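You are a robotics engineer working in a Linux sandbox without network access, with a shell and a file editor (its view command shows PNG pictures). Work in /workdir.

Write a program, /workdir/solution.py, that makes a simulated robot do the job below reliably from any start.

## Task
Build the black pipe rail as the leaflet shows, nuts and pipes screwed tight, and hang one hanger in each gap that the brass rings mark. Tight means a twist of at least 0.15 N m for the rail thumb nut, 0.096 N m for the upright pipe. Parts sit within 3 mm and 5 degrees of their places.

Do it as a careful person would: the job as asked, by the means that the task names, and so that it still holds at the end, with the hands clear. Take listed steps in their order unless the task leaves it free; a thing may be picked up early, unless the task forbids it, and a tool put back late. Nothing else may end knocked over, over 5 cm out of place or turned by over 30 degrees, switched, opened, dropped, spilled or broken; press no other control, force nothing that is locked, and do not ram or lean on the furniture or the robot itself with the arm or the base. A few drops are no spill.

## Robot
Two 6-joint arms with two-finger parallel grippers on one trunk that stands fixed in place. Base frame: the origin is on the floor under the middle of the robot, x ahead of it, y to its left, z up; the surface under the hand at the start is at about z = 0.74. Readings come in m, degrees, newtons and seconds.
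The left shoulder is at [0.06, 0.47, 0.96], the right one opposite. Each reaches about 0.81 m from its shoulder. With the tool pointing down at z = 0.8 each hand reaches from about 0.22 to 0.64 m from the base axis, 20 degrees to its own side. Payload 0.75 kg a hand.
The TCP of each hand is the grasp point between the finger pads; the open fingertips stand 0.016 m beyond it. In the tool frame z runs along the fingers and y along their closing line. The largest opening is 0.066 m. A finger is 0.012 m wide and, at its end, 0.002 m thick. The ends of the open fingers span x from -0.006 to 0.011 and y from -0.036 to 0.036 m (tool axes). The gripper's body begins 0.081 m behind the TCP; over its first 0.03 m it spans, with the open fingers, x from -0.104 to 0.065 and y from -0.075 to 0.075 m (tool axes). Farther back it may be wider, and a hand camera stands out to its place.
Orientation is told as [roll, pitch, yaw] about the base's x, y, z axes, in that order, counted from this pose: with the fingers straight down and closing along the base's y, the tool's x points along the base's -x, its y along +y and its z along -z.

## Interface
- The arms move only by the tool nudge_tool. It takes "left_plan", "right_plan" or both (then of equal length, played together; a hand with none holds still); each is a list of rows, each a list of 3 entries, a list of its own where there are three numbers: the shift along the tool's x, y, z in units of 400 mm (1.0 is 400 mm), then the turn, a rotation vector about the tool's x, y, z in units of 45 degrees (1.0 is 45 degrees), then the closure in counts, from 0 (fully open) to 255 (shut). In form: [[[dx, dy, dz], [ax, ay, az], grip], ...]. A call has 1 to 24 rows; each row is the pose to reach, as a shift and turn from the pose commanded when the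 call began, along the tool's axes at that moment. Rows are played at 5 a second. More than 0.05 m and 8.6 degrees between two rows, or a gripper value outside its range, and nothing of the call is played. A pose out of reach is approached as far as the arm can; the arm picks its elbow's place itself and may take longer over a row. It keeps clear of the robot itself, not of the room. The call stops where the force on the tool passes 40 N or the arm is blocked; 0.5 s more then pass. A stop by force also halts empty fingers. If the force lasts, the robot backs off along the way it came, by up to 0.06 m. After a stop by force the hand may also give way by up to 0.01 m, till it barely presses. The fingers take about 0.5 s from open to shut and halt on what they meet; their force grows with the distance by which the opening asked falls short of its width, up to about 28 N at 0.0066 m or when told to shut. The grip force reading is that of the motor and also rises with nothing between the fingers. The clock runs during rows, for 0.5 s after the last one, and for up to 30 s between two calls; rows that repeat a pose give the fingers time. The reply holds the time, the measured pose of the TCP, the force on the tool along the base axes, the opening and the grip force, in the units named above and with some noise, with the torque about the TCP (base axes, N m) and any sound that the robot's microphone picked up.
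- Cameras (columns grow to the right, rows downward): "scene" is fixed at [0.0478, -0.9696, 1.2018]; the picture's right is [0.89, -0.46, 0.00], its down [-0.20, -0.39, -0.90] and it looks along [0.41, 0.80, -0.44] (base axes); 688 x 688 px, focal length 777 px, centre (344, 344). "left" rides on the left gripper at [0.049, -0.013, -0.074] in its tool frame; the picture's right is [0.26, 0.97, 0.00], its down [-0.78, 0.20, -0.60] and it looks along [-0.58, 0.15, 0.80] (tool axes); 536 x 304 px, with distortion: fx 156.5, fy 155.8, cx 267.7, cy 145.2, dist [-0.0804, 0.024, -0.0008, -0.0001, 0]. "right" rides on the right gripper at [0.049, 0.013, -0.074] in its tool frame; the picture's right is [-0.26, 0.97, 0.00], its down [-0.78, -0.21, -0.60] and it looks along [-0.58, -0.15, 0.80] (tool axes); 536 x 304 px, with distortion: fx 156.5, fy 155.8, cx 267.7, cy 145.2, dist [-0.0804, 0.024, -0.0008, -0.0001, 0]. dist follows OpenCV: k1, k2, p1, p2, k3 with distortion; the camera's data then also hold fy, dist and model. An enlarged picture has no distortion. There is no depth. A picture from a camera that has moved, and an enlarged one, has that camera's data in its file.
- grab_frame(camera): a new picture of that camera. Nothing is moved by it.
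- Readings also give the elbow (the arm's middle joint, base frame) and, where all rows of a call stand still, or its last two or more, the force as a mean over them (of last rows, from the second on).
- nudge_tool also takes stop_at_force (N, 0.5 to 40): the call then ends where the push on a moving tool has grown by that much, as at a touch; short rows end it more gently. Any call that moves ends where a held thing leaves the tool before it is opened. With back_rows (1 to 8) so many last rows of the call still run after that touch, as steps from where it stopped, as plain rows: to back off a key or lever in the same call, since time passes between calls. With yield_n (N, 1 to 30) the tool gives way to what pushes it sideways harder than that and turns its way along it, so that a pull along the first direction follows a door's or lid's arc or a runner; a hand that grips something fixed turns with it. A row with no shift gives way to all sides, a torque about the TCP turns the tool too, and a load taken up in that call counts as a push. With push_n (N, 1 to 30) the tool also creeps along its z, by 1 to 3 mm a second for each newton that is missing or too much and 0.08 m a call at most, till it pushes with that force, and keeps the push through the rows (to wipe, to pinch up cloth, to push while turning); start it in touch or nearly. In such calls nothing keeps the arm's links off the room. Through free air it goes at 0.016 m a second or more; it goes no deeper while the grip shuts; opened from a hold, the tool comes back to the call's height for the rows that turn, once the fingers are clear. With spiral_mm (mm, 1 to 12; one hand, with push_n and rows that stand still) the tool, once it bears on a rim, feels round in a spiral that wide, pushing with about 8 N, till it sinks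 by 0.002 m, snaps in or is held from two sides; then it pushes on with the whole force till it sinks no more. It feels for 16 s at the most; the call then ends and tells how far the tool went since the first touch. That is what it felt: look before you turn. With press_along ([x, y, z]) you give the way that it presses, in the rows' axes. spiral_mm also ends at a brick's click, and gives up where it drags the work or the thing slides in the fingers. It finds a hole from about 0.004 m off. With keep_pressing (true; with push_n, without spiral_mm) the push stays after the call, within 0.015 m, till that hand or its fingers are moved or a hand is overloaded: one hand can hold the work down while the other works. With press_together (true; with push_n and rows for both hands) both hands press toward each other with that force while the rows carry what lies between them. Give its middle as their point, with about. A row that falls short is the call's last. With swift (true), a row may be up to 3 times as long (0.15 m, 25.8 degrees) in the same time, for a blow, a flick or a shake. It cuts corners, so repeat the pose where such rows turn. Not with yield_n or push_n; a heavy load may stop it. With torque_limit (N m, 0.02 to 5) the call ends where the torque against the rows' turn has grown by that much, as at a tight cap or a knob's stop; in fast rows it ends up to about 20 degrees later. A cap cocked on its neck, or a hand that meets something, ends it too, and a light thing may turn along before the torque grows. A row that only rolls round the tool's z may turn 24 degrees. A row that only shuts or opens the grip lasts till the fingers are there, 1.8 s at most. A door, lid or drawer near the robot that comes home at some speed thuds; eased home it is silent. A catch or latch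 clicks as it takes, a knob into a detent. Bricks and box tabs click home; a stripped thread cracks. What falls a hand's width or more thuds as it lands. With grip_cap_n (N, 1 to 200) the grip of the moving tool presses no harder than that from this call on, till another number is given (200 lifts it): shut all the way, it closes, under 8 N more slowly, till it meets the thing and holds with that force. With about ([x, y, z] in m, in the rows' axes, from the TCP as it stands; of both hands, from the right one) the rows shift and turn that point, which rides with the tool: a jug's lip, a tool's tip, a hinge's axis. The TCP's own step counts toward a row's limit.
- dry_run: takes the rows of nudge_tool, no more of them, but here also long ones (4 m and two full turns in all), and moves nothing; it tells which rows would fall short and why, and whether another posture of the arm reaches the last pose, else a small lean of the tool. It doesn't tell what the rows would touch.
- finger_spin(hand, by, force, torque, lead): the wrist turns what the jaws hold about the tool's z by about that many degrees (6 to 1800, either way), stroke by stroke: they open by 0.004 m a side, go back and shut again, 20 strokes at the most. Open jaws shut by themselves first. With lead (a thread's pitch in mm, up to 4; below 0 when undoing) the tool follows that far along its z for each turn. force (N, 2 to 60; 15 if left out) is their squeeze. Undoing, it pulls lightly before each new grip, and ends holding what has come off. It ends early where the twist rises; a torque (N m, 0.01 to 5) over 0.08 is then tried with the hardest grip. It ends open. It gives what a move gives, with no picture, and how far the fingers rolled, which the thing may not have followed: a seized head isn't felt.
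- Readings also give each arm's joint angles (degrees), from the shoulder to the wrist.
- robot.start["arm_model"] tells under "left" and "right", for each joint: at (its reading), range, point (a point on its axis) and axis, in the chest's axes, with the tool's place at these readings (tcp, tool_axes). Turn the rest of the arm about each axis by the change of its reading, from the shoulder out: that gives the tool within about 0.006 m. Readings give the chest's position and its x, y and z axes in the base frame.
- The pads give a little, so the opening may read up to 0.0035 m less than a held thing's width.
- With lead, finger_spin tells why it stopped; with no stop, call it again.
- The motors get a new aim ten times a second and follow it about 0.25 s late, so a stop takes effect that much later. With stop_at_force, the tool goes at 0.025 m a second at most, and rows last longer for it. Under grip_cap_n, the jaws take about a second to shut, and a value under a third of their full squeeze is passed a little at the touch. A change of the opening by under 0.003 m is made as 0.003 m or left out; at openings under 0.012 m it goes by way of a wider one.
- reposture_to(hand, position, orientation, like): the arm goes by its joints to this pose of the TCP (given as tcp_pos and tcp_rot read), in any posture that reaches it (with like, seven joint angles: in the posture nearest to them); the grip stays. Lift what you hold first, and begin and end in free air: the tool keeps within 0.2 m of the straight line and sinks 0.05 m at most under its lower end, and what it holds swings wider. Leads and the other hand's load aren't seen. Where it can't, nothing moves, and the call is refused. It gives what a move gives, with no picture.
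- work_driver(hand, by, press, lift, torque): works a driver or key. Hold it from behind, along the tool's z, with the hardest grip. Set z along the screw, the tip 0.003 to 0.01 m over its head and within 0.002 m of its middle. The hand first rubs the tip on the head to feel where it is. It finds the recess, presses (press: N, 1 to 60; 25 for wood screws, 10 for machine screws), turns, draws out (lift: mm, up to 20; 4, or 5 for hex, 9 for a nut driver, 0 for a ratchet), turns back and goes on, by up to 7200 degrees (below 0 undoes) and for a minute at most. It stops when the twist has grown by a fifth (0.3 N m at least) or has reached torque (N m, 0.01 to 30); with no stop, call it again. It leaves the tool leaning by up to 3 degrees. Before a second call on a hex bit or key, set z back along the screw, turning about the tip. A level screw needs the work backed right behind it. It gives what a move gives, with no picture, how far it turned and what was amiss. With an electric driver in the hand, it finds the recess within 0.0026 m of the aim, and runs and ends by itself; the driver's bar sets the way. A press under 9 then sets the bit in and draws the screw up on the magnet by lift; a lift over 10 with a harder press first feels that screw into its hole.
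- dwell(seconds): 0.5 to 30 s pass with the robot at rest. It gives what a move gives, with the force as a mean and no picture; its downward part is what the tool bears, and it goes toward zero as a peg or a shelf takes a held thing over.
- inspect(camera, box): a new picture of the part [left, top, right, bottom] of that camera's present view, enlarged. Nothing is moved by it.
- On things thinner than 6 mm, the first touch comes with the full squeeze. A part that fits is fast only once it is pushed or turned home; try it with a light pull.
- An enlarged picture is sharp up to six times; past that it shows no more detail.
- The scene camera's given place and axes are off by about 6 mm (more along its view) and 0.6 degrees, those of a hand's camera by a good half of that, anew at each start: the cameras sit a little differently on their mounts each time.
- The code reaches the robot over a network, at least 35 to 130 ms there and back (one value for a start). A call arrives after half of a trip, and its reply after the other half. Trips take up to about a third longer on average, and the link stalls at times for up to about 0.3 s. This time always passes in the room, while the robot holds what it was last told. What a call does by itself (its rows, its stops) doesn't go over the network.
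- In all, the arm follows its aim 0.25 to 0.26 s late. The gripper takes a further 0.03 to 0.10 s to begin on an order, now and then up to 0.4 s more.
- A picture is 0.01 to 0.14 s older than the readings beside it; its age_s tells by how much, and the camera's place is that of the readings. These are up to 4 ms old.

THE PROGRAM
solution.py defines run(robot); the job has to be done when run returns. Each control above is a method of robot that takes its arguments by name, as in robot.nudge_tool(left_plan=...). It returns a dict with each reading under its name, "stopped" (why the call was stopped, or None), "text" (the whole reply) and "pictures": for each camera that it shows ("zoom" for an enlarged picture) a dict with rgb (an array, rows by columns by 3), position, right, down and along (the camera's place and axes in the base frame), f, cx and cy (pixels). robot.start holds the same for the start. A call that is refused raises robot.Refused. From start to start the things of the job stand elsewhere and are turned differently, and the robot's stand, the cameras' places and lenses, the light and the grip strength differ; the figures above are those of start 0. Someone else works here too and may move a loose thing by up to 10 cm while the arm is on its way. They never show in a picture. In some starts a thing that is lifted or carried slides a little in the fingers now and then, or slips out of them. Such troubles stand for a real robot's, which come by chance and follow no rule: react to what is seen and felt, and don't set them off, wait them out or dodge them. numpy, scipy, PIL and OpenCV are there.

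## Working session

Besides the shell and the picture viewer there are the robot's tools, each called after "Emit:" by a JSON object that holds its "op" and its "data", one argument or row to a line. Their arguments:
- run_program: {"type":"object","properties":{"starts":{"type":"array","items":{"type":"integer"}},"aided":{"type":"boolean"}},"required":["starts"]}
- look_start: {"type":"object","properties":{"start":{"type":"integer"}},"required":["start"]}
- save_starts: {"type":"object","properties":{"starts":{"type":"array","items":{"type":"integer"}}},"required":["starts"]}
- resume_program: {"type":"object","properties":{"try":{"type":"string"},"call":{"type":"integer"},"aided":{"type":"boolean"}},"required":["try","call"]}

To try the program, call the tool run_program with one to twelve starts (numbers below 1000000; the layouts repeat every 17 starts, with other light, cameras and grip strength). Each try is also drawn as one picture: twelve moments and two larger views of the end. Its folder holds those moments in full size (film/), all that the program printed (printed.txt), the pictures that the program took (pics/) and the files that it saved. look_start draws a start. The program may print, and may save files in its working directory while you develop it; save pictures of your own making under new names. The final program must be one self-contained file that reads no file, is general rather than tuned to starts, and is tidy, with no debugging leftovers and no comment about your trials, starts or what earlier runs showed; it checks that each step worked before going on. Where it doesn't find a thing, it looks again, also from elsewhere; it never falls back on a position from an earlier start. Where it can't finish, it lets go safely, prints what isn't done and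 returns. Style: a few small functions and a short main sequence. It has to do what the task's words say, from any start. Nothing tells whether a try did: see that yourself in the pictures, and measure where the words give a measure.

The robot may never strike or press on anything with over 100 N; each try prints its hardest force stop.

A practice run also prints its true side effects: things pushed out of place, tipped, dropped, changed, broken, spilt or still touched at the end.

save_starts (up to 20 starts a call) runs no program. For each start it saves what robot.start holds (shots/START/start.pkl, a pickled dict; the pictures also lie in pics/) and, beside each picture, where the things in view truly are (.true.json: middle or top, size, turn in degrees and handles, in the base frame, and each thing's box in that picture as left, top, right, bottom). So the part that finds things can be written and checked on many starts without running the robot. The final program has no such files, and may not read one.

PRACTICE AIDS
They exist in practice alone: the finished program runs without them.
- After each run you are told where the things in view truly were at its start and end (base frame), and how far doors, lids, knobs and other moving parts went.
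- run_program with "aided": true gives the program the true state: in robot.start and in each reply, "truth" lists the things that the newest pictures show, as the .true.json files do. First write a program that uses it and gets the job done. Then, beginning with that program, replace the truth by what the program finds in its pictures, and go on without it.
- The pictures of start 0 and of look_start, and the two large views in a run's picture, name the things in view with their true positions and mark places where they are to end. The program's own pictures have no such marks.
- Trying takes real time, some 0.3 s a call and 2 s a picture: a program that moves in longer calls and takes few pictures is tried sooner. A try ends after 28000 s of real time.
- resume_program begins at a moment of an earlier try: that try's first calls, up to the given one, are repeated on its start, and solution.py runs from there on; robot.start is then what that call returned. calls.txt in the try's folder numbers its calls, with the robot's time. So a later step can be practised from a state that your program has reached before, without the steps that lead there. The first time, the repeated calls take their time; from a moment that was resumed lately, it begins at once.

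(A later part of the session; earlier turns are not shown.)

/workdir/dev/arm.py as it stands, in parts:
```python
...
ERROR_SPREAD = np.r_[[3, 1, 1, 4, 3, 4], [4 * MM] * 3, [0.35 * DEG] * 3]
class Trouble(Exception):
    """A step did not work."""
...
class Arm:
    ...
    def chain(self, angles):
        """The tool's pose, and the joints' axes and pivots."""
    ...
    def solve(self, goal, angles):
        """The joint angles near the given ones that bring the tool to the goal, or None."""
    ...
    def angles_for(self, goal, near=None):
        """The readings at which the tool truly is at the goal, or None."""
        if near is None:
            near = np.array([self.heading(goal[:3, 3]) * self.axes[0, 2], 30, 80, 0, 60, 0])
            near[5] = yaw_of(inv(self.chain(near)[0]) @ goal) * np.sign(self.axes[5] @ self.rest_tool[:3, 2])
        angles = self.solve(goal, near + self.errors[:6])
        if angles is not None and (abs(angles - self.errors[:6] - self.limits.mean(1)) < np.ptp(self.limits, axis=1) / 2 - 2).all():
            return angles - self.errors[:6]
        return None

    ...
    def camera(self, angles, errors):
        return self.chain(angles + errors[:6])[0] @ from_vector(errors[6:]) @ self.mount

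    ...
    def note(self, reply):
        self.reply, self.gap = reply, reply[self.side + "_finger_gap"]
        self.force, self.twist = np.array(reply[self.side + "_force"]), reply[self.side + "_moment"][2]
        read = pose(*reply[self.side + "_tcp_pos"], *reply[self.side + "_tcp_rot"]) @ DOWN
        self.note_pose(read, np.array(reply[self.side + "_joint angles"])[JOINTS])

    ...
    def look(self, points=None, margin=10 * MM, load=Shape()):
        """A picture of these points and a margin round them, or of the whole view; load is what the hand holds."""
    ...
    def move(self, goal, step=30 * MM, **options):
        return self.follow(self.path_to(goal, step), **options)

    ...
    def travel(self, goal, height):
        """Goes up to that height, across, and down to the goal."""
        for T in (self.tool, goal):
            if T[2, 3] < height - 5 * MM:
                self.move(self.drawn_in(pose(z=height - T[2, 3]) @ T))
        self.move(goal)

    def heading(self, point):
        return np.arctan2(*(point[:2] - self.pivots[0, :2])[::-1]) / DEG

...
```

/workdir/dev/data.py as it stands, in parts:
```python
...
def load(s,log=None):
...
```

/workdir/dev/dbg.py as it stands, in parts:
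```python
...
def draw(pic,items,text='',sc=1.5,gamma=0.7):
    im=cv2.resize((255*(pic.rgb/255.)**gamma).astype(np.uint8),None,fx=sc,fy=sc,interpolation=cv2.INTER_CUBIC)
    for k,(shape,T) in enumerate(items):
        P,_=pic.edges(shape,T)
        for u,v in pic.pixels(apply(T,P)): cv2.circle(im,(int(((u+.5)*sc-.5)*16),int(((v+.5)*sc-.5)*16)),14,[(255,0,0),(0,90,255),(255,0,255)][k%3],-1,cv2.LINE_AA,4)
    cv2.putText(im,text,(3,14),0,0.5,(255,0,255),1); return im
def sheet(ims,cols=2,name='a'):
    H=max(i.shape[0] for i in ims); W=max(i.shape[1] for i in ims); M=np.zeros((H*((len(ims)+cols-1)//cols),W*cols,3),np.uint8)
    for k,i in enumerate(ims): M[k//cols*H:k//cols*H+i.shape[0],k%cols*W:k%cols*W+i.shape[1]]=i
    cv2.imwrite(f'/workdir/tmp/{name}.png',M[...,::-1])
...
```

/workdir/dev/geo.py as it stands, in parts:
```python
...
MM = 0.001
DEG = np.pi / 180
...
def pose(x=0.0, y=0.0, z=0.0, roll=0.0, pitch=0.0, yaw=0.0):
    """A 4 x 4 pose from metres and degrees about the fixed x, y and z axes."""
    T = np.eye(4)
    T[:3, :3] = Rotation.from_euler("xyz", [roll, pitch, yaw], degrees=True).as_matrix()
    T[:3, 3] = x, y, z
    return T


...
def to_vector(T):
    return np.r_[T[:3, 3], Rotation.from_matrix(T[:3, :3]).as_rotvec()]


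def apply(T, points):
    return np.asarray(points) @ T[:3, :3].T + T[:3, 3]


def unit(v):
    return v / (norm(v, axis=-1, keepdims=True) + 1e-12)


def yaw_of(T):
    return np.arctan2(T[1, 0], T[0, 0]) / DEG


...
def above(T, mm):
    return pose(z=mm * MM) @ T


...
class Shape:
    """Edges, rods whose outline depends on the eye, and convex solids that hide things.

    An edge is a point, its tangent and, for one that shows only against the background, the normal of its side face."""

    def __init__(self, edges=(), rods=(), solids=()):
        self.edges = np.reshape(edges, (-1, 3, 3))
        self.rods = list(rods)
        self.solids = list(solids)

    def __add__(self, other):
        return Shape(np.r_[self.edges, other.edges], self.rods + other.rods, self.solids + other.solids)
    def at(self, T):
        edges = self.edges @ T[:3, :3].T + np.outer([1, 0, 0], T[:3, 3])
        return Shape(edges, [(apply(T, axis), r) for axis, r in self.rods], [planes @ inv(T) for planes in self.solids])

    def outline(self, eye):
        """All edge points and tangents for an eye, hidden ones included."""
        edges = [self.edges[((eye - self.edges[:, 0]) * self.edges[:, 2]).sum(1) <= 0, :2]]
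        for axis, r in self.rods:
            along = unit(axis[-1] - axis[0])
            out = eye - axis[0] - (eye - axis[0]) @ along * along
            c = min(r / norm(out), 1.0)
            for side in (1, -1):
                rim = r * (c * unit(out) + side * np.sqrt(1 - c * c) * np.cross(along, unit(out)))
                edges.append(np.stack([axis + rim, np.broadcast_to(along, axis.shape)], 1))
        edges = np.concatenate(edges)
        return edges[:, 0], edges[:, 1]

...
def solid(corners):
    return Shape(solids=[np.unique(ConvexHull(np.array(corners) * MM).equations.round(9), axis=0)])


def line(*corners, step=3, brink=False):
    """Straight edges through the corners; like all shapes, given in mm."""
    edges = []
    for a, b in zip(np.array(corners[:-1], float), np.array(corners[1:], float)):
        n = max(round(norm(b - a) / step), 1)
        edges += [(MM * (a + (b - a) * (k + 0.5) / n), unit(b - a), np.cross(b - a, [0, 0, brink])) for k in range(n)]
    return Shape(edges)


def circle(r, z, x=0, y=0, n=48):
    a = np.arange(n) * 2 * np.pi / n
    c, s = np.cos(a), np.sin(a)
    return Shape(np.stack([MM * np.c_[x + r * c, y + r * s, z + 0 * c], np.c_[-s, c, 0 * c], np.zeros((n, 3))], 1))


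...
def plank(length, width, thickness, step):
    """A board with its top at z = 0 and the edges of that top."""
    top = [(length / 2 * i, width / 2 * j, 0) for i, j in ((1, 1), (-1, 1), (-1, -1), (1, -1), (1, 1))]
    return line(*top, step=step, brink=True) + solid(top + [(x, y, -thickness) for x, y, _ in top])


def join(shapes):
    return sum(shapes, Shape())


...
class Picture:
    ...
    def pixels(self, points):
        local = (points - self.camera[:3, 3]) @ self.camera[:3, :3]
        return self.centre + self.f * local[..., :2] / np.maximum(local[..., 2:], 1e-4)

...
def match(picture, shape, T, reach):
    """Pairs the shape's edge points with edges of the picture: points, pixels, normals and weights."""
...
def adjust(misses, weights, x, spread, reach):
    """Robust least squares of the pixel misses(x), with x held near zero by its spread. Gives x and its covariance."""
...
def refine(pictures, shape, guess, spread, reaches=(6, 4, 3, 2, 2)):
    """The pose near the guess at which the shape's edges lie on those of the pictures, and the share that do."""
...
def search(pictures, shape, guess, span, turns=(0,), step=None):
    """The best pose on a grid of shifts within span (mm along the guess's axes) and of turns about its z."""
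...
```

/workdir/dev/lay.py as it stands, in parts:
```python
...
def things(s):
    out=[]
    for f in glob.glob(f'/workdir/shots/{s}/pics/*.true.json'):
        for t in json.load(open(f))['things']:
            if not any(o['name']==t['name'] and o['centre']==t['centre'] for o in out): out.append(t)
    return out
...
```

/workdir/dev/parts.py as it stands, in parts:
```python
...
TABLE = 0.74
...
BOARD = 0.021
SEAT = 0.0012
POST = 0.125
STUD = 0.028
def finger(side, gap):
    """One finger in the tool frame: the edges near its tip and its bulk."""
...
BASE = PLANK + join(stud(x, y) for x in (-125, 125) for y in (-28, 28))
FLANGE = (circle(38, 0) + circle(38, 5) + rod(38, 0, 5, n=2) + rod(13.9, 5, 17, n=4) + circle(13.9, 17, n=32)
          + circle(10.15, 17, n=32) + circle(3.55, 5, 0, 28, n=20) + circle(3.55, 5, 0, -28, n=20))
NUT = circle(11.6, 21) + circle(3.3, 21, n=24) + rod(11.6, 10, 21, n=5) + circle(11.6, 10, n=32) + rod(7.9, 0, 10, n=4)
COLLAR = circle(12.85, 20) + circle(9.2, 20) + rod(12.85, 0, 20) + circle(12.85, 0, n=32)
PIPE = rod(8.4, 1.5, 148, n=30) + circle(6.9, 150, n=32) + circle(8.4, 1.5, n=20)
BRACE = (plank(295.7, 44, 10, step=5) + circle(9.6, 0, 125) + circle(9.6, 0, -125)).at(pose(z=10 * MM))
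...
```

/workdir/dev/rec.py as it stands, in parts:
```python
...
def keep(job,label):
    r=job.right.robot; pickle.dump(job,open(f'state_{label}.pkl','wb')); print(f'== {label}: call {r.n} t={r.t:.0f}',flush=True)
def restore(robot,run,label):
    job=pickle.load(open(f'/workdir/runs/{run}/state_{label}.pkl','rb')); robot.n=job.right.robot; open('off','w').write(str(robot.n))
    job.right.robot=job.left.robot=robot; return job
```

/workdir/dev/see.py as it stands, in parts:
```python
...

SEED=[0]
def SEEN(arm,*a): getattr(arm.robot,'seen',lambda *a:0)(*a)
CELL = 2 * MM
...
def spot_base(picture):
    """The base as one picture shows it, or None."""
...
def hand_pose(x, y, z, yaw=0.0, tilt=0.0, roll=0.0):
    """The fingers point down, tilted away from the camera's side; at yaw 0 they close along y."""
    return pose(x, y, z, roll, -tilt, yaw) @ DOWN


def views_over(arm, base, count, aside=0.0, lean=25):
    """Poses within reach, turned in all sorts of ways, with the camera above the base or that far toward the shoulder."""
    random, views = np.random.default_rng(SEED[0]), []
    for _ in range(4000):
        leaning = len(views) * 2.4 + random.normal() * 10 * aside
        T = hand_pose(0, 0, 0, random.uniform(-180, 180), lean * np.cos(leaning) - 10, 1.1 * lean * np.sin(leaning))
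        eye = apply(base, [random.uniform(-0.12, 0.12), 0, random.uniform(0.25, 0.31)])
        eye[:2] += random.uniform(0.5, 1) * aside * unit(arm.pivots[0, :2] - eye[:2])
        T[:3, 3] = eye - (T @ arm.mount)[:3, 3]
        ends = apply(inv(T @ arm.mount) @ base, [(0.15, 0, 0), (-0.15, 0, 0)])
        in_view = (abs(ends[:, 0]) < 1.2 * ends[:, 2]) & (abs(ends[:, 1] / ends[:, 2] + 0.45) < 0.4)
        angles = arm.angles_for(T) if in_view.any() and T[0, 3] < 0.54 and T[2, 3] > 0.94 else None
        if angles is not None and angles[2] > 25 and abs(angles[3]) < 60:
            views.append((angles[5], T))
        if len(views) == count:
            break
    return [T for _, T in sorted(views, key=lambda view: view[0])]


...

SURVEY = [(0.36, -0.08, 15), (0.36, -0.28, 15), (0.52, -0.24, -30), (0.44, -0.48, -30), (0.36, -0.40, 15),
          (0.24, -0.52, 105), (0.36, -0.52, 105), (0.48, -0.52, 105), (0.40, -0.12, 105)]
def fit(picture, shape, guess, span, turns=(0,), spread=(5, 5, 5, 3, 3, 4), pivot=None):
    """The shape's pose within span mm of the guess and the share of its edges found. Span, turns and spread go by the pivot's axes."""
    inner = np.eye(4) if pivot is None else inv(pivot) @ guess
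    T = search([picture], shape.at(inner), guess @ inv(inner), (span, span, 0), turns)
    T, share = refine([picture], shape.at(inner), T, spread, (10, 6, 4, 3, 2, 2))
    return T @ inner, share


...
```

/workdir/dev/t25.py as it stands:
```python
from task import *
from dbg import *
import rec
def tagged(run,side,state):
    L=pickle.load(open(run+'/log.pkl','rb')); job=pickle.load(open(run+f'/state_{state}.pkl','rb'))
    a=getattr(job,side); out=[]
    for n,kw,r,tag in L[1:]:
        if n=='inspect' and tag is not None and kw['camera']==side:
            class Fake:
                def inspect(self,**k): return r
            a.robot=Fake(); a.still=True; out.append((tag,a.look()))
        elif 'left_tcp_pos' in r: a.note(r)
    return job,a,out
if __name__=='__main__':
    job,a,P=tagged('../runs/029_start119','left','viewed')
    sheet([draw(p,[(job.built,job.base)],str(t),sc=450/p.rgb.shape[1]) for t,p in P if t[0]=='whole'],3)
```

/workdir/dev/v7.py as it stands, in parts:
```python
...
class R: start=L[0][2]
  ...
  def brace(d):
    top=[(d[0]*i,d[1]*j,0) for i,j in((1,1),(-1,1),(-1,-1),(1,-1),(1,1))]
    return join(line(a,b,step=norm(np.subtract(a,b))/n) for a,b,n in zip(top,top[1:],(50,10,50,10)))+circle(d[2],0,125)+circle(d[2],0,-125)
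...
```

View /workdir/tmp/a.png

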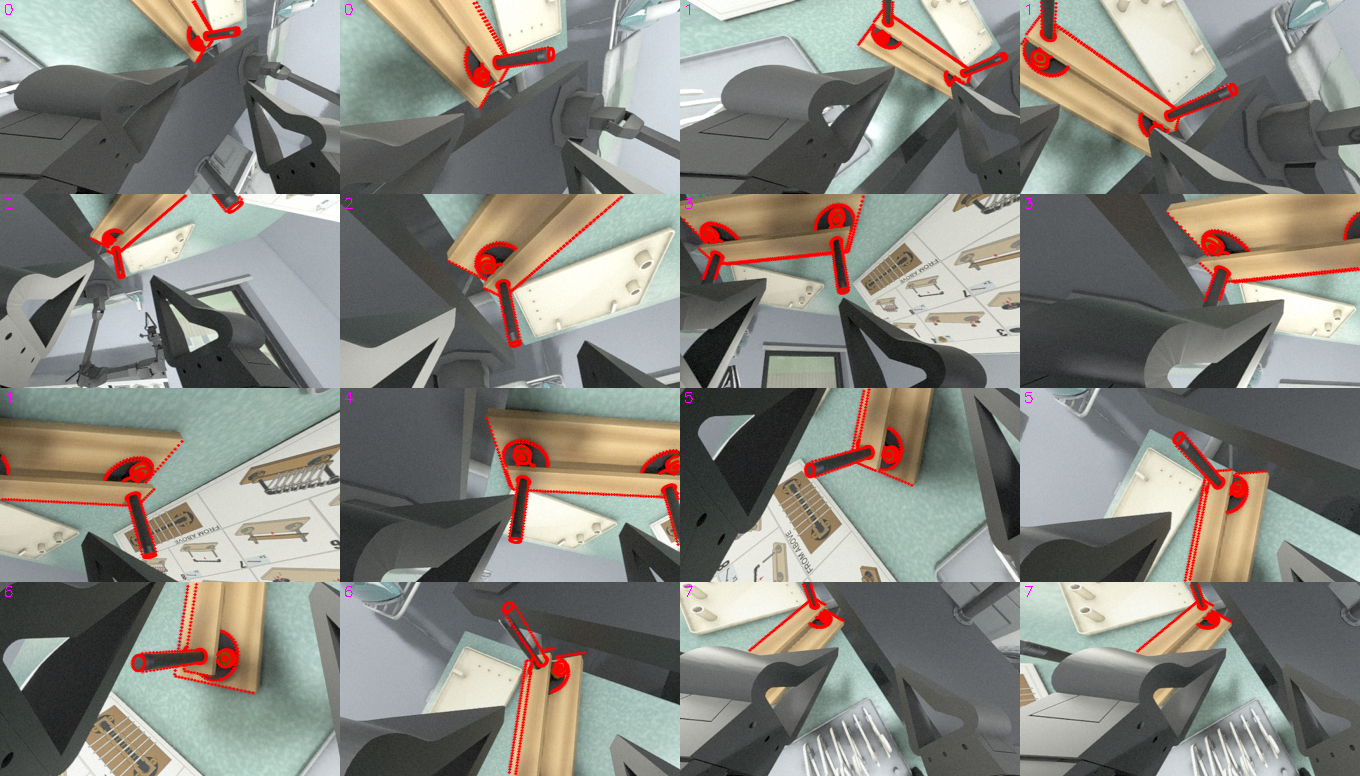

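```bash
cd /workdir/dev
cat > t27.py <<'E'
from t25 import *
import glob,json
job=pickle.load(open('../runs/029_start119/state_viewed.pkl','rb')); a=job.left
print(a.limits.T, a.pivots.round(3))
lay={}
for f in glob.glob('../shots/*/pics/*scene*.true.json'):
    s=int(f.split('/')[2])%17; lay.setdefault(s,[])
    for g in glob.glob(f.replace('scene','*')):
        J=json.load(open(g)); lay[s]+=J if isinstance(J,list) else J.get('things',[])
print(sorted(lay), lay[0][0])
E
python t27.py; cat lay.py | head -30
```

```text
[[-175. -104.    2. -175. -105. -175.]
 [ 175.   70.  178.  175.  126.  175.]] [[0.06 0.47 0.91]
 [0.06 0.47 0.96]
 [0.2  0.26 1.13]
 [0.3  0.09 1.15]
 [0.35 0.   1.15]
 [0.35 0.   1.05]]
[0, 1, 2, 3, 4, 5, 6, 7, 8, 9, 10, 11, 12, 13, 14, 15, 16] {'name': 'oak base', 'centre': [0.408, -0.157, 0.761], 'size': [0.34, 0.14, 0.043], 'yaw': -91.0, 'tilt': 0, 'foot_top_z': [0.74, 0.783], 'box': [213, 302, 422, 447]}
import json,glob,numpy as np,pickle
def things(s):
    out=[]
    for f in glob.glob(f'/workdir/shots/{s}/pics/*.true.json'):
        for t in json.load(open(f))['things']:
            if not any(o['name']==t['name'] and o['centre']==t['centre'] for o in out): out.append(t)
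    return out
if __name__=='__main__':
  import cv2
  W=360; ims=[]
  for s in range(17):
    T=things(s); im=np.full((420,240,3),255,np.uint8)
    P=lambda x,y:(int((x-0.1)*400),int((0.42-y)*400))
    cv2.circle(im,P(0.06,-0.47),int(.565*400),(0,0,255),1); cv2.circle(im,P(0.06,0.47),int(.565*400),(255,0,0),1)
    for t in T:
        c=t['centre']; a=np.radians(t['yaw']); R=np.array([[np.cos(a),-np.sin(a)],[np.sin(a),np.cos(a)]])
        if t['name'] in('oak base','oak brace','top rail','small hanger'):
            pts=np.array([P(*(R@(np.array(t['size'][:2])*k/2)+c[:2])) for k in ([1,1],[1,-1],[-1,-1],[-1,1])])
            cv2.polylines(im,[pts],True,(0,90,160),1)
        else: cv2.circle(im,P(*c[:2]),int(t['size'][0]*200),(0,0,0),1)
        if t['name']=='oak brace':
            pts=np.array([P(*(R@np.array(k)+c[:2])) for k in ([.16,.21],[.16,-.04],[-.16,-.04],[-.16,.21])]); cv2.polylines(im,[pts],True,(150,150,150),1)
    cv2.putText(im,str(s),(3,14),0,.5,(0,0,0)); cv2.rectangle(im,(0,0),(239,419),(0,0,0),1); cv2.line(im,P(.19,.42),P(.19,-.7),(200,200,200))
    ims.append(im)
    b=[t for t in T if t['name']=='oak base'][0]; h=[t for t in T if t['name']=='small hanger']; br=[t for t in T if t['name']=='oak brace']
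    a=np.radians(b['yaw']); d=np.array([np.cos(a),np.sin(a)])*.125; c=np.array(b['centre'][:2])
    print(s,b['centre'][:2],b['yaw'],np.round([np.linalg.norm(c+k*d-[.06,-.47]) for k in(1,-1)],3),'hang',np.round(np.mean([t['centre'][:2] for t in h],0),3) if h else None,h[0]['yaw'] if h else None,'brace',br[0]['centre'][:2] if br else None)
  ims.append(ims[0]*0)
  cv2.imwrite('/workdir/tmp/a.png',np.vstack([np.hstack(ims[k:k+6]) for k in (0,6,12)]))
```

```bash
cd /workdir/dev; cat > t27.py <<'E'
from t25 import *
from lay import things
job=pickle.load(open('../runs/029_start119/state_viewed.pkl','rb')); a=job.left
def ik(a,T,seeds=((30,80,0,60),(30,80,60,60),(30,80,-60,60),(0,120,80,60),(0,120,-80,60))):
    out=[]
    for s in seeds:
        w=apply(T,[0,0,-.2]); near=np.array([a.heading(w)*a.axes[0,2],*s,0.]); near[5]=yaw_of(inv(a.chain(near)[0])@T)*np.sign(a.axes[5]@a.rest_tool[:3,2])
        q=a.angles_for(T,near)
        if q is not None and not any(abs(q-o).max()<1 for o in out): out.append(q)
    return out
if __name__=='__main__':
  for s in range(17):
    T=things(s); H=sorted([t for t in T if t['name']=='small hanger'],key=lambda t:t['centre'][0]); r=[t for t in T if t['name']=='top rail']
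    print(s,'rail',r and (r[0]['centre'],r[0]['yaw']),'h',H[0]['centre'][:2],H[-1]['centre'][:2],H[0]['yaw'],len(H))
    if s in(0,2,5,9,13):
      for h in (H[0],H[-1]):
        print('   hanger',[q.round().astype(int).tolist() for q in ik(a,hand_pose(*h['centre'][:2],.805,h['yaw']-90,60))],a.angles_for(hand_pose(*h['centre'][:2],.805,h['yaw']-90,60)) is not None)
      for y in(0,180):
        if r: print('   rail',[q.round().astype(int).tolist() for q in ik(a,pose(*r[0]['centre'][:2],.772,yaw=(r[0]['yaw']+90)%180-90)@pose(roll=-45)@pose(yaw=y)@DOWN)])
  for x in(.081,-.081):
    for tilt in(50,60,70): print('hang',x,tilt,[q.round().astype(int).tolist() for q in ik(a,job.base@hand_pose(x,.012,.145,-90,tilt))])
  for tilt in(40,50,60):
    for y in(0,180): print('place',tilt,y,[q.round().astype(int).tolist() for q in ik(a,job.base@pose(0.016,0,.17)@pose(roll=-tilt)@pose(yaw=y)@DOWN)])
E
python t27.py
```

```text
0 rail ([0.38, 0.282, 0.763], 164.0) h [0.298, 0.15] [0.468, 0.138] -4.0 6
   hanger [[31, 30, 133, 106, 54, -161], [31, 30, 133, -74, -54, 19]] True
   hanger [[21, 45, 95, 81, 57, -132], [21, 45, 95, -99, -57, 48]] True
   rail [[8, 34, 117, 59, 55, -54]]
   rail [[8, 34, 117, 59, 55, 126]]
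1 rail ([0.472, 0.26, 0.765], 2.0) h [0.351, 0.139] [0.521, 0.144] 2.0 6
2 rail ([0.463, 0.267, 0.765], 2.0) h [0.342, 0.145] [0.512, 0.151] 2.0 6
   hanger [[29, 31, 127, 108, 51, -157], [29, 31, 127, -72, -51, 23]] True
   hanger [[18, 47, 89, 81, 55, -128], [18, 47, 89, -99, -55, 52]] True
   rail [[9, 38, 107, 67, 49, -42]]
   rail [[9, 38, 107, 67, 49, 138]]
3 rail ([0.476, 0.327, 0.765], 1.0) h [0.353, 0.207] [0.523, 0.21] 1.0 6
4 rail ([0.43, 0.327, 0.765], -2.0) h [0.301, 0.214] [0.471, 0.208] -2.0 6
5 rail ([0.42, 0.36, 0.763], 16.0) h [0.299, 0.188] [0.469, 0.197] 3.0 6
   hanger [[25, 28, 140, 111, 55, -167], [25, 28, 140, -69, -55, 13]] True
   hanger [[14, 40, 104, 84, 56, -139], [14, 40, 104, -96, -56, 41]] True
   rail [[-5, 30, 126, 78, 45, -57]]
   rail [[-5, 30, 126, 78, 45, 123]]
6 rail ([0.478, 0.266, 0.765], -1.0) h [0.35, 0.151] [0.52, 0.147] -1.0 6
7 rail ([0.474, 0.315, 0.765], 1.0) h [0.351, 0.195] [0.521, 0.198] 1.0 6
8 rail ([0.399, 0.326, 0.763], 23.0) h [0.292, 0.145] [0.462, 0.133] -4.0 6
9 rail ([0.37, 0.313, 0.765], 0.0) h [0.245, 0.195] [0.415, 0.195] 0.0 6
   hanger [[29, 26, 149, -64, -58, 5]] False
   hanger [[16, 36, 115, 88, 56, -146], [16, 36, 115, -92, -56, 34]] True
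   rail [[3, 29, 129, 72, 48, -60]]
   rail [[3, 29, 129, 72, 48, 120]]
10 rail ([0.414, 0.225, 0.765], 3.0) h [0.296, 0.101] [0.465, 0.11] 3.0 6
11 rail ([0.365, 0.314, 0.765], 3.0) h [0.246, 0.19] [0.415, 0.199] 3.0 6
12 rail ([0.42, 0.263, 0.765], 0.0) h [0.295, 0.145] [0.465, 0.145] 0.0 6
13 rail ([0.38, 0.319, 0.765], -2.0) h [0.251, 0.206] [0.42, 0.2] -2.0 6
   hanger [[25, 26, 148, -71, -58, 7]] False
   hanger [[15, 37, 113, 84, 58, -145], [15, 37, 113, -96, -58, 35]] True
   rail [[2, 31, 126, 68, 50, -58]]
   rail [[2, 31, 126, 68, 50, 122]]
14 rail ([0.435, 0.319, 0.765], 0.0) h [0.311, 0.2] [0.481, 0.201] 0.0 6
15 rail ([0.463, 0.37, 0.763], 25.0) h [0.309, 0.188] [0.479, 0.191] 1.0 6
16 rail ([0.38, 0.206, 0.765], -2.0) h [0.251, 0.092] [0.421, 0.087] -2.0 6
hang 0.081 50 [[58, 58, 39, 7, 34, -9]]
hang 0.081 60 [[58, 53, 53, 19, 14, -21]]
hang 0.081 70 [[58, 53, 61, -55, -6, 53], [58, 53, 61, 125, 6, -127]]
hang -0.081 50 [[74, 62, 31, -13, 38, 17]]
hang -0.081 60 [[74, 56, 48, -31, 19, 35]]
hang -0.081 70 [[74, 55, 57, -96, 11, 100], [74, 55, 57, 84, -11, -80]]
place 40 0 []
place 40 180 []
place 50 0 [[64, 63, 24, -1, 43, 92]]
place 50 180 [[64, 63, 24, -2, 43, -88]]
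place 60 0 [[64, 55, 46, -3, 20, 94]]
place 60 180 [[64, 55, 46, -4, 20, -86]]
```

```bash
cd /workdir/dev; cat > t28.py <<'E'
from t27 import *
a.limits[5]=(-200,200)
for x,y,yaw in((.245,.195,0),(.246,.19,3),(.251,.206,-2),(.251,.09,-2),(.28,.195,0),(.52,.14,0),(.52,.21,0)):
    print(x,y,[(t,ik(a,hand_pose(x,y+.012,.805,yaw-90,t))[0].round().astype(int).tolist()) for t in(35,45,55)])
for B in (job.base,pose(.37,-.16,.761,yaw=5),pose(.39,-.19,.761,yaw=15)):
  for x in(.081,-.081):
    print('hang',x,[(t,ik(a,B@hand_pose(x,.012,.145,-90,t))[0].round().astype(int).tolist()) for t in (50,55)])
E
python t28.py
```

```text
0.245 0.195 [(35, [39, 11, 145, 90, 27, -135]), (45, [33, 15, 148, 106, 38, -157]), (55, [28, 22, 150, 113, 51, -171])]
0.246 0.19 [(35, [40, 11, 145, 94, 25, -136]), (45, [35, 15, 149, 112, 37, -159]), (55, [30, 22, 151, 119, 51, -172])]
0.251 0.206 [(35, [35, 11, 145, 85, 29, -135]), (45, [29, 16, 148, 100, 39, -156]), (55, [24, 22, 149, 106, 52, -169])]
0.251 0.09 [(35, [52, 20, 127, 79, 22, -113]), (45, [49, 22, 132, 108, 30, -144]), (55, [46, 26, 135, 121, 43, -160])]
0.28 0.195 [(35, [34, 14, 139, 80, 29, -129]), (45, [29, 18, 142, 97, 39, -151]), (55, [24, 23, 144, 105, 51, -165])]
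0.52 0.14 [(35, [24, 44, 79, 43, 50, -93]), (45, [21, 45, 82, 58, 51, -107]), (55, [19, 47, 84, 72, 55, -120])]
0.52 0.21 [(35, [16, 40, 87, 45, 52, -102]), (45, [13, 42, 89, 58, 54, -115]), (55, [10, 45, 90, 69, 59, -126])]
hang 0.081 [(50, [58, 58, 39, 7, 34, -9]), (55, [58, 55, 47, 11, 23, -13])]
hang -0.081 [(50, [74, 62, 31, -13, 38, 17]), (55, [74, 58, 41, -20, 28, 24])]
hang 0.081 [(50, [51, 62, 30, 35, 49, -48]), (55, [50, 59, 39, 45, 42, -59])]
hang -0.081 [(50, [66, 41, 71, 38, 24, -49]), (55, [65, 40, 76, 57, 19, -67])]Traceback (most recent call last):
  File "/workdir/dev/t28.py", line 7, in <module>
    print('hang',x,[(t,ik(a,B@hand_pose(x,.012,.145,-90,t))[0].round().astype(int).tolist()) for t in (50,55)])
                       ~~~~~~~~~~~~~~~~~~~~~~~~~~~~~~~~~~~~^^^
IndexError: list index out of range
```

```bash
cd /workdir/dev; cat data.py views.py; cat > t29.py <<'E'
from data import *
import glob
ims=[]
for run in sorted(glob.glob('../runs/016_start10[058]')):
    L=pickle.load(open(run+'/log.pkl','rb'))
    for n,kw,r,tag in L[1:]:
        if tag and tag[0]=='left' and 'pictures' in r and tag[1] in (0,1,2,3):
            p=list(r['pictures'].values())[0]; ims.append(cv2.resize(p['rgb'],(400,227)))
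sheet(ims,4); print(len(ims))
E
python t29.py
```

```text
from exp import *
import glob, lay
def load(s,log=None):
    L=pickle.load(open(log or glob.glob(f'/workdir/runs/01[67]_start{s}/log.pkl')[0],'rb'))
    class R: start=L[0][2]
    A={k:Arm(R,k) for k in('left','right')}; P={}
    for n,kw,r,tag in L[1:]:
        if n=='inspect' and kw['camera'] in A:
            a=A[kw['camera']]
            class Fake:
                def inspect(self,**k): return r
            a.robot=Fake(); P[tag]=a.look()
        elif 'left_tcp_pos' in r:
            for a in A.values(): a.note(r)
    return A,P
def things(s,name): return [t for t in lay.things(s%17) if t['name']==name]
def true_pose(t,z=None): return pose(*t['centre'][:2],t['foot_top_z'][0] if z is None else z,yaw=t['yaw'])
from exp import *
def V(x,y,z,yaw=0,tilt=0,roll=0): return pose(x,y,z,roll,-tilt,yaw)@DOWN
RV=[V(.38,-.14,1.04),V(.40,-.16,1.02,90),V(.42,-.18,.98,170),V(.42,-.12,.92,45,0,25),V(.42,-.14,.92,45,0,-25),V(.47,-.12,.92,40),V(.40,-.08,.96,-60),V(.32,-.15,.95,0,25),
    V(.30,-.36,1.04),V(.46,-.36,1.04),V(.48,-.52,1.04),V(.32,-.52,1.04)]
LV=[V(.30,.22,1.04),V(.46,.22,1.04),V(.42,.16,1.02,-90),V(.38,.04,1.0,-90,20),V(.36,.04,.98,-10,0,-25),V(.42,.02,.96,-150,10,20),V(.30,.06,.96,-70,45),V(.46,.06,.94,-95,45)]
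if __name__=='__main__':
    class R: start=pickle.load(open('/workdir/shots/4/start.pkl','rb'))
    for s,vs in (('right',RV),('left',LV)):
        a=Arm(R,s)
        for v in vs:
            p=a.path_to(v); Ts=[a.tool]+[a.chain(q)[0] for q in p]; d=np.array([to_vector(inv(x)@y)*U for x,y in zip(Ts,Ts[1:])])
            print(p[-1],len(p),norm(d[:,:3],axis=1).max().round(),norm(d[:,3:],axis=1).max().round(1)); a.angles=p[-1]
12
```

View /workdir/tmp/a.png

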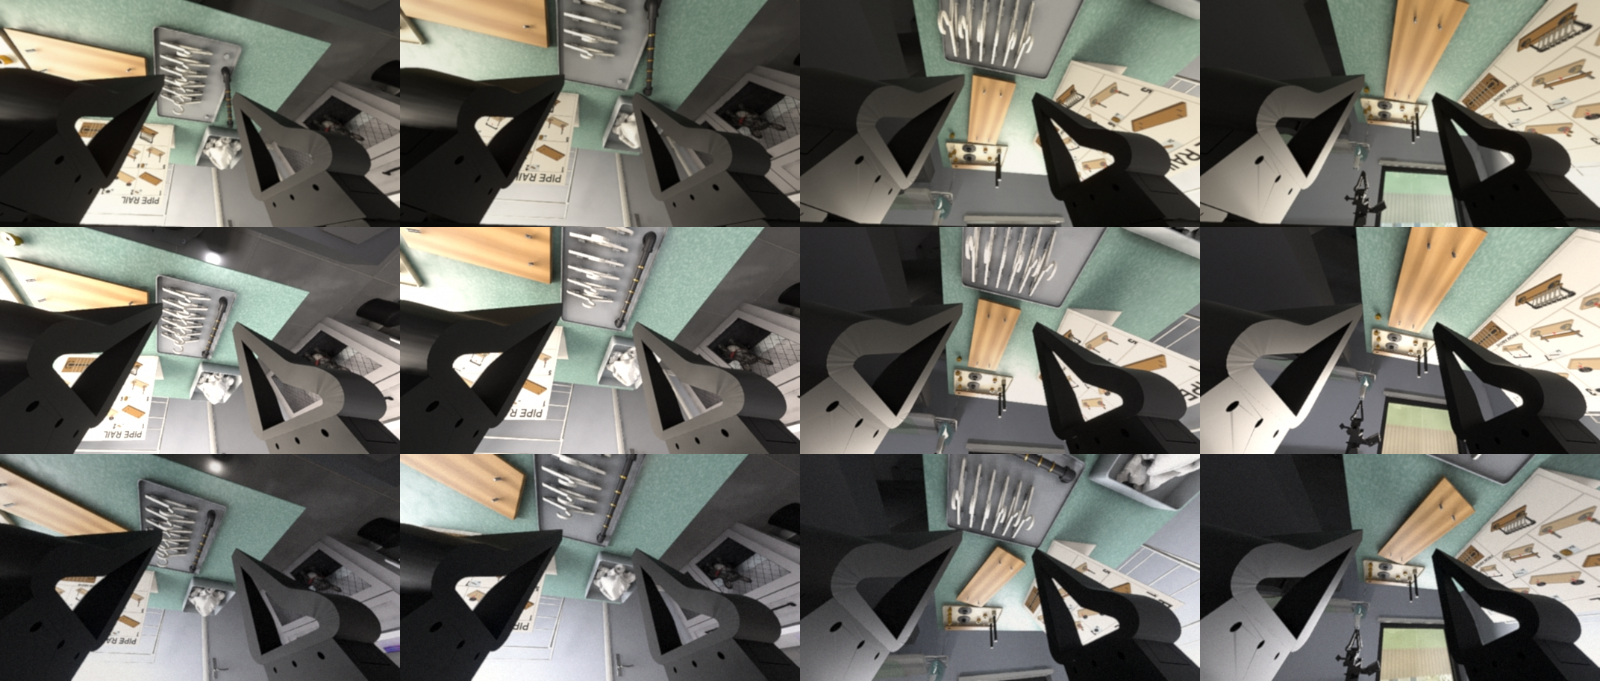

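```bash
cd /workdir/dev; python - <<'E'
import re
def sub(f,a,b,n=1):
    s=open(f).read(); assert a in s,(f,a); open(f,'w').write(s.replace(a,b) if n==0 else s.replace(a,b,n))
sub('geo.py','''An edge is a point, its tangent and, for one that shows only against the background, the normal of its side face."""''','''An edge is a point, its tangent and, if it shows only against the background, the normals of its two faces."""''')
sub('geo.py','(-1, 3, 3))','(-1, 4, 3))')
sub('geo.py','np.outer([1, 0, 0], T[:3, 3])','np.outer([1, 0, 0, 0], T[:3, 3])')
sub('geo.py','''        edges = [self.edges[((eye - self.edges[:, 0]) * self.edges[:, 2]).sum(1) <= 0, :2]]''','''        edges = [self.edges[((eye - self.edges[:, :1]) * self.edges[:, 2:]).sum(2).prod(1) <= 0, :2]]''')
sub('geo.py','''def line(*corners, step=3, brink=False):
    """Straight edges through the corners; like all shapes, given in mm."""''','''def line(*corners, step=3, face=0):
    """Straight edges through the corners; like all shapes, given in mm. They may run round a face that looks up (1) or down (-1)."""''')
sub('geo.py','''        edges += [(MM * (a + (b - a) * (k + 0.5) / n), unit(b - a), np.cross(b - a, [0, 0, brink])) for k in range(n)]''','''        normals = (0, 0, face), np.cross(b - a, (0, 0, face))
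        edges += [(MM * (a + (b - a) * (k + 0.5) / n), unit(b - a), *normals) for k in range(n)]''')
sub('geo.py','np.c_[-s, c, 0 * c], np.zeros((n, 3))], 1))','np.c_[-s, c, 0 * c], *np.zeros((2, n, 3))], 1))')
sub('geo.py','step=step, brink=True)','step=step, face=1)')
sub('geo.py','''def join(shapes):''','''def strip(right, left, thickness):
    """A flat strip about z = 0 between two chains of corners."""
    edges = [line(*[(x, y, face * thickness / 2) for x, y in chain[::face]], face=face)
             for chain in (right, left[::-1]) for face in (1, -1)]
    return join(edges + [solid([(x, y, z * thickness / 2) for x, y in right[k:k + 2] + left[k:k + 2] for z in (1, -1)])
                         for k in range(len(right) - 1)])


def join(shapes):''')
open('parts.py','a').write('''
ARC = np.linspace(-38, 180, 11) * DEG
BOW = strip([(-5, 49), (-69, 21), (-75, 14), (-75, 0), (75, 0), (75, 14), (69, 21), (5, 49)],
            [(0, 41), (-66, 14), (-68, 12), (-68, 6), (68, 6), (68, 12), (66, 14), (0, 41)], 5)
HOOK = strip([(5, 49), (3, 59.5), *zip(18 * np.cos(ARC), 87 + 18 * np.sin(ARC))],
             [(-5, 49), (-3, 63), *zip(12.5 * np.cos(ARC), 87 + 12.5 * np.sin(ARC))], 5)
HANGER = (BOW + HOOK).at(pose(roll=90))
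''')
s=open('see.py').read()
a=s.index('def views_over'); b=s.index('SURVEY =')
s=s[:a]+'''def views_over(arm, base, aside, lean, count=8):
    """Poses within reach, turned in all sorts of ways, with the camera above the base or that far toward the shoulder."""
    random, views = np.random.default_rng(0), []
    for _ in range(4000):
        leaning = len(views) * 2.4 + random.normal() * 10 * aside
        T = hand_pose(0, 0, 0, random.uniform(-180, 180), lean * np.cos(leaning) - 10, 1.1 * lean * np.sin(leaning))
        eye = apply(base, [random.uniform(-0.12, 0.12), 0, random.uniform(0.25, 0.31)])
        eye[:2] += random.uniform(0.5, 1) * aside * unit(arm.pivots[0, :2] - eye[:2])
        T[:3, 3] = eye - (T @ arm.mount)[:3, 3]
        ends = apply(inv(T @ arm.mount) @ base, [(0.15, 0, 0), (-0.15, 0, 0)])
        in_view = (abs(ends[:, 0]) < 1.2 * ends[:, 2]) & (abs(ends[:, 1] / ends[:, 2] + 0.45) < 0.4)
        angles = arm.angles_for(T) if in_view.any() and T[0, 3] < 0.54 and T[2, 3] > 0.94 + aside / 8 else None
        if angles is not None and angles[2] > 25 and abs(angles[3]) < 60:
            views.append((angles[5], T))
        if len(views) == count:
            break
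    return [T for _, T in sorted(views, key=lambda view: view[0])]


def facing(point, eye):
    """A pose at the point whose z looks at the eye."""
    T = pose(*point)
    T[:3, :3] = Rotation.align_vectors([eye - point], [(0, 0, 1)])[0].as_matrix()
    return T


def sight_ends(arm, work, base):
    """Close pictures of the work's ends, each with the work's pose as the camera has it."""
    whole = arm.look()
    if work is BASE:
        T = spot_base(whole)
    else:
        T = fit(whole, work, base, 50, range(-8, 9, 2), (8, 8, 15, 5, 5, 3), facing(apply(base, (0, 0, 0.04)), whole.camera[:3, 3]))[0]
    points = np.zeros((0, 3)) if T is None else whole.edges(work, T)[0]
    ends = [points[end * points[:, 0] > 0.07] for end in (1, -1)]
    pictures = [arm.look(apply(T, end), 15 * MM) for end in ends if len(end) > 20]
    if not pictures:
        return []
    T, share = refine(pictures, work, T, (8, 8, 8, 3, 3, 2), (10, 6, 4, 3, 2))
    SEEN(arm,pictures[0],work,T,share)
    return [(picture, inv(picture.camera) @ T) for picture in pictures if share > 0.58]


def sight_fingers(arm):
    """A picture of the open fingers, their edges, and the tool's pose as the camera has it."""
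    tips = join(finger(side, arm.gap)[0] for side in (1, -1))
    picture = arm.look(apply(arm.tool, [(0, 0.04, 0.02), (0, -0.04, 0.02), (0, 0, -0.02)]))
    picture.screen = Shape()
    T, share = refine([picture], tips, search([picture], tips, arm.tool, (12, 12, 12), step=0.8), (2, 2, 2, 0.3, 0.3, 0.3))
    SEEN(arm,picture,tips,T,share)
    arm.errors[6:9] += to_vector(inv(T) @ arm.tool)[:3]
    return picture, tips, inv(picture.camera) @ T


def fit_errors(arm, tips, sightings, work, base):
    """Sets the arm's errors so that all pictures agree. Gives the base's pose."""
    pictures = [tips[0]] + [picture for picture, _ in sightings]
    shapes = [tips[1]] + [work] * len(sightings)
    poses = [tips[0].camera @ tips[2]] + [picture.camera @ T for picture, T in sightings]
    poses[1:] = [T @ pose(yaw=180 * (T[:2, 0] @ base[:2, 0] < 0)) for T in poses[1:]]

    def place(x):
        for picture in pictures:
            picture.camera = arm.camera(picture.angles, x[:12])
        return [arm.chain(tips[0].angles + x[:6])[0]] + [base @ pose(*x[12:15], yaw=x[15])] * len(sightings)

    x = np.zeros(16)
    for reaches in ((300, 30, 8), (6,), (4,), (3,)):
        pairs = [match(*triple, reaches[-1]) for triple in zip(pictures, shapes, poses)]
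        weights = np.concatenate([pair[3] for pair in pairs])

        def misses(x):
            return np.concatenate([((picture.pixels(apply(T, points)) - uv) * n).sum(1)
                                   for picture, T, (points, uv, n, _) in zip(pictures, place(x), pairs)])
        for reach in reaches:
            x, cov = adjust(misses, weights, x, np.r_[ERROR_SPREAD, 0.03, 0.03, 1 * MM, 3], reach)
        poses = place(x)
    arm.errors = x[:12]
    e=x[:12].copy(); e[6:]*=np.repeat([1e3,1/DEG],3); print('cal',len(sightings),np.percentile(abs(misses(x))[weights>.5],[50,75,90]).round(2),e.round(2),(x[12:]*[1e3,1e3,1e3,1]).round(1))
    return poses[1]


def calibrate(arm, work, base, aside=0.0, lean=25):
    """Looks at the work from many sides to learn the arm's errors. Gives the base's pose as this arm has it."""
    sightings, tips = [], None
    for view in views_over(arm, base, aside, lean):
        arm.travel(view, 0.94 + aside / 4)
        tips = tips or sight_fingers(arm)
        sightings += sight_ends(arm, work, base)
    if len(sightings) < 7:
        raise Trouble("the base is not seen well")
    return fit_errors(arm, tips, sightings, work, pose(*base[:2, 3], TABLE + BOARD, yaw=yaw_of(base)))


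'''+s[b:]
s=s.replace('SEED=[0]\n','')
open('see.py','w').write(s)
sub('arm.py','''            near = np.array([self.heading(goal[:3, 3]) * self.axes[0, 2], 30, 80, 0, 60, 0])
            near[5] = yaw_of(inv(self.chain(near)[0]) @ goal) * np.sign(self.axes[5] @ self.rest_tool[:3, 2])
        angles = self.solve(goal, near + self.errors[:6])
''','''            near = np.array([self.heading(apply(goal, (0, 0, -0.2))) * self.axes[0, 2], 30, 80, 0, 60, 0])
            near[5] = yaw_of(inv(self.chain(near)[0]) @ goal) * np.sign(self.axes[5] @ self.rest_tool[:3, 2])
        angles = self.solve(goal, near + self.errors[:6])
        if angles is not None and angles[4] < 0:
            angles = self.solve(goal, angles * (1, 1, 1, 1, -1, 1) + (0, 0, 0, 180, 0, 180) + 0.01)
''')
E
cat >> rec.py <<'E'
def rebuilt(job,brace=True):
    from task import BASE,FLANGE,NUT,PIPE,COLLAR,BRACE,pose,POST,STUD,SEAT,MM
    S=BASE
    for e in(1,-1): S=S+FLANGE.at(pose(e*POST,0,SEAT))+NUT.at(pose(e*POST,STUD,SEAT+5*MM))+NUT.at(pose(e*POST,-STUD,SEAT+5*MM))+PIPE.at(pose(e*POST,0,SEAT+6*MM))+COLLAR.at(pose(e*POST,0,SEAT+17*MM))
    job.built=S+BRACE.at(pose(z=SEAT+37*MM))
E
cat > ../solution.py <<'E'
import sys; sys.path.insert(0,'/workdir/dev')
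from exp import wrap, say
from rec import keep, restore, rebuilt
from task import *
@wrap
def run(robot):
    job=restore(robot,'029_start119','parked'); rebuilt(job); job.right.note(robot.start); job.left.note(robot.start)
    a=job.left
    job.across=calibrate(a,job.built,job.base,.25,40)@inv(job.base); keep(job,'cal')
    for k,view in enumerate([hand_pose(.38,.16,1.02,-90,-15),hand_pose(.38,.28,1.02,-90,-15),hand_pose(.3,.2,1.02,0,-15),hand_pose(.46,.2,1.02,0,-15),hand_pose(.38,.22,.96,-90,15),
            hand_pose(.298,.20,.86,-94,50),hand_pose(.298,.18,.83,-94,50),hand_pose(.468,.18,.85,-94,50),hand_pose(.38,.32,.83,-16,0,-50),hand_pose(.38,.32,.83,164,0,50)]):
        robot.tag=None; a.travel(view,.97); robot.tag=('whole',k); a.look(); robot.tag=('top',k); robot.inspect(camera='left',box=[118,0,418,170])
    robot.tag=None; a.move(above(a.tool,150))
    keep(job,'viewed')
E
python -c "
from task import *
print(len(HANGER.edges),len(HANGER.solids))"
```

```text
548 19
```

Emit:
{"op": "resume_program", "data": {
  "try": "029_start119",
  "call": 1559
}}

```text
start 119: the program ran to its end; ended at 2325 s after 101 calls; force stops 0; side effects: none; picture: runs/030_start119/film.png
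truly, at the start (base frame, m): oak base middle [0.408, -0.157, 0.761], turned -91.0 degrees; pipe flange middle [0.372, -0.4, 0.752], turned -90.0 degrees; brass collar middle [0.436, -0.395, 0.754], turned 93.0 degrees; pipe flange middle [0.372, -0.492, 0.752], turned -90.0 degrees; brass collar middle [0.47, -0.459, 0.754], turned -47.0 degrees; oak brace middle [0.42, -0.564, 0.763], turned 0.0 degrees; top rail middle [0.38, 0.282, 0.763], turned 164.0 degrees; small hanger middle [0.298, 0.15, 0.796], turned -4.0 degrees; small hanger middle [0.332, 0.148, 0.796], turned -4.0 degrees; small hanger middle [0.366, 0.146, 0.796], turned -4.0 degrees; small hanger middle [0.4, 0.143, 0.796], turned -4.0 degrees; small hanger middle [0.434, 0.141, 0.796], turned -4.0 degrees; small hanger middle [0.468, 0.138, 0.796], turned -4.0 degrees; rail thumb nut middle [0.295, -0.381, 0.754], turned -90.0 degrees; rail thumb nut middle [0.275, -0.273, 0.75], turned 144.0 degrees; upright pipe middle [0.535, -0.4, 0.819], turned -90.0 degrees
truly, at the end (base frame, m): oak base middle [0.373, -0.207, 0.761], turned -153.0 degrees; pipe flange middle [0.484, -0.149, 0.77], turned 27.0 degrees; brass collar middle [0.485, -0.149, 0.789], turned 119.0 degrees; pipe flange middle [0.261, -0.263, 0.77], turned 27.0 degrees; brass collar middle [0.261, -0.264, 0.789], turned -5.0 degrees; oak brace middle [0.373, -0.208, 0.804], turned 27.0 degrees; top rail middle [0.38, 0.282, 0.763], turned 164.0 degrees; small hanger middle [0.298, 0.15, 0.796], turned -4.0 degrees; small hanger middle [0.332, 0.146, 0.796], turned -4.0 degrees; small hanger middle [0.366, 0.146, 0.796], turned -4.0 degrees; small hanger middle [0.4, 0.143, 0.796], turned -4.0 degrees; small hanger middle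 [0.434, 0.141, 0.796], turned -4.0 degrees; small hanger middle [0.468, 0.138, 0.796], turned -4.0 degrees; rail thumb nut middle [0.249, -0.239, 0.777], turned 165.0 degrees; rail thumb nut middle [0.471, -0.124, 0.777], turned -53.0 degrees; upright pipe middle [0.484, -0.149, 0.842], turned -62.0 degrees
== viewed: call 1660 t=2325
```

```bash
cd /workdir/dev; cat ../runs/030_start119/out.txt ../runs/030_start119/fits.txt; cat > t30.py <<'E'
from t25 import *
job,a,P=tagged('../runs/030_start119','left','viewed')
H=[pose(x,y,.744,yaw=86) for x,y in((.298,.15),(.332,.148),(.366,.146),(.4,.143),(.434,.141),(.468,.138))]
Rl=pose(.38,.282,.742,yaw=164)
if __name__=='__main__':
    sheet([draw(p,[(HANGER,H[0]),(HANGER,H[5]),(RAIL,Rl)][:0],str(t),sc=450/p.rgb.shape[1]) for t,p in P if t[0]=='whole'],3)
E
python t30.py
```

```text
cal 8 [0.41 0.89 1.72] [-0.9   0.01 -0.19  3.53  1.13  3.06  1.   -1.35 -2.33 -0.1  -0.41 -0.16] [-6.1  1.6 -0.6 -0.1]
== cal: call 1607 t=2266
== viewed: call 1660 t=2325
1564 74 [280.1 -37.2 979.2] 0.62
1566 1616 [ 375.7 -217.1  758.9] 0.69
1573 1616 [ 364.5 -212.4  769.1] 0.51
1579 1616 [ 385.8 -204.6  764.3] 0.53
1585 1616 [ 381.2 -216.   756.6] 0.72
1592 1616 [ 383.  -222.1  767.4] 0.71
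1597 1616 [ 385.9 -198.1  743.6] 0.65
1602 1616 [ 381.3 -202.8  741. ] 0.67
1607 1616 [ 384.6 -203.8  750.7] 0.67
```

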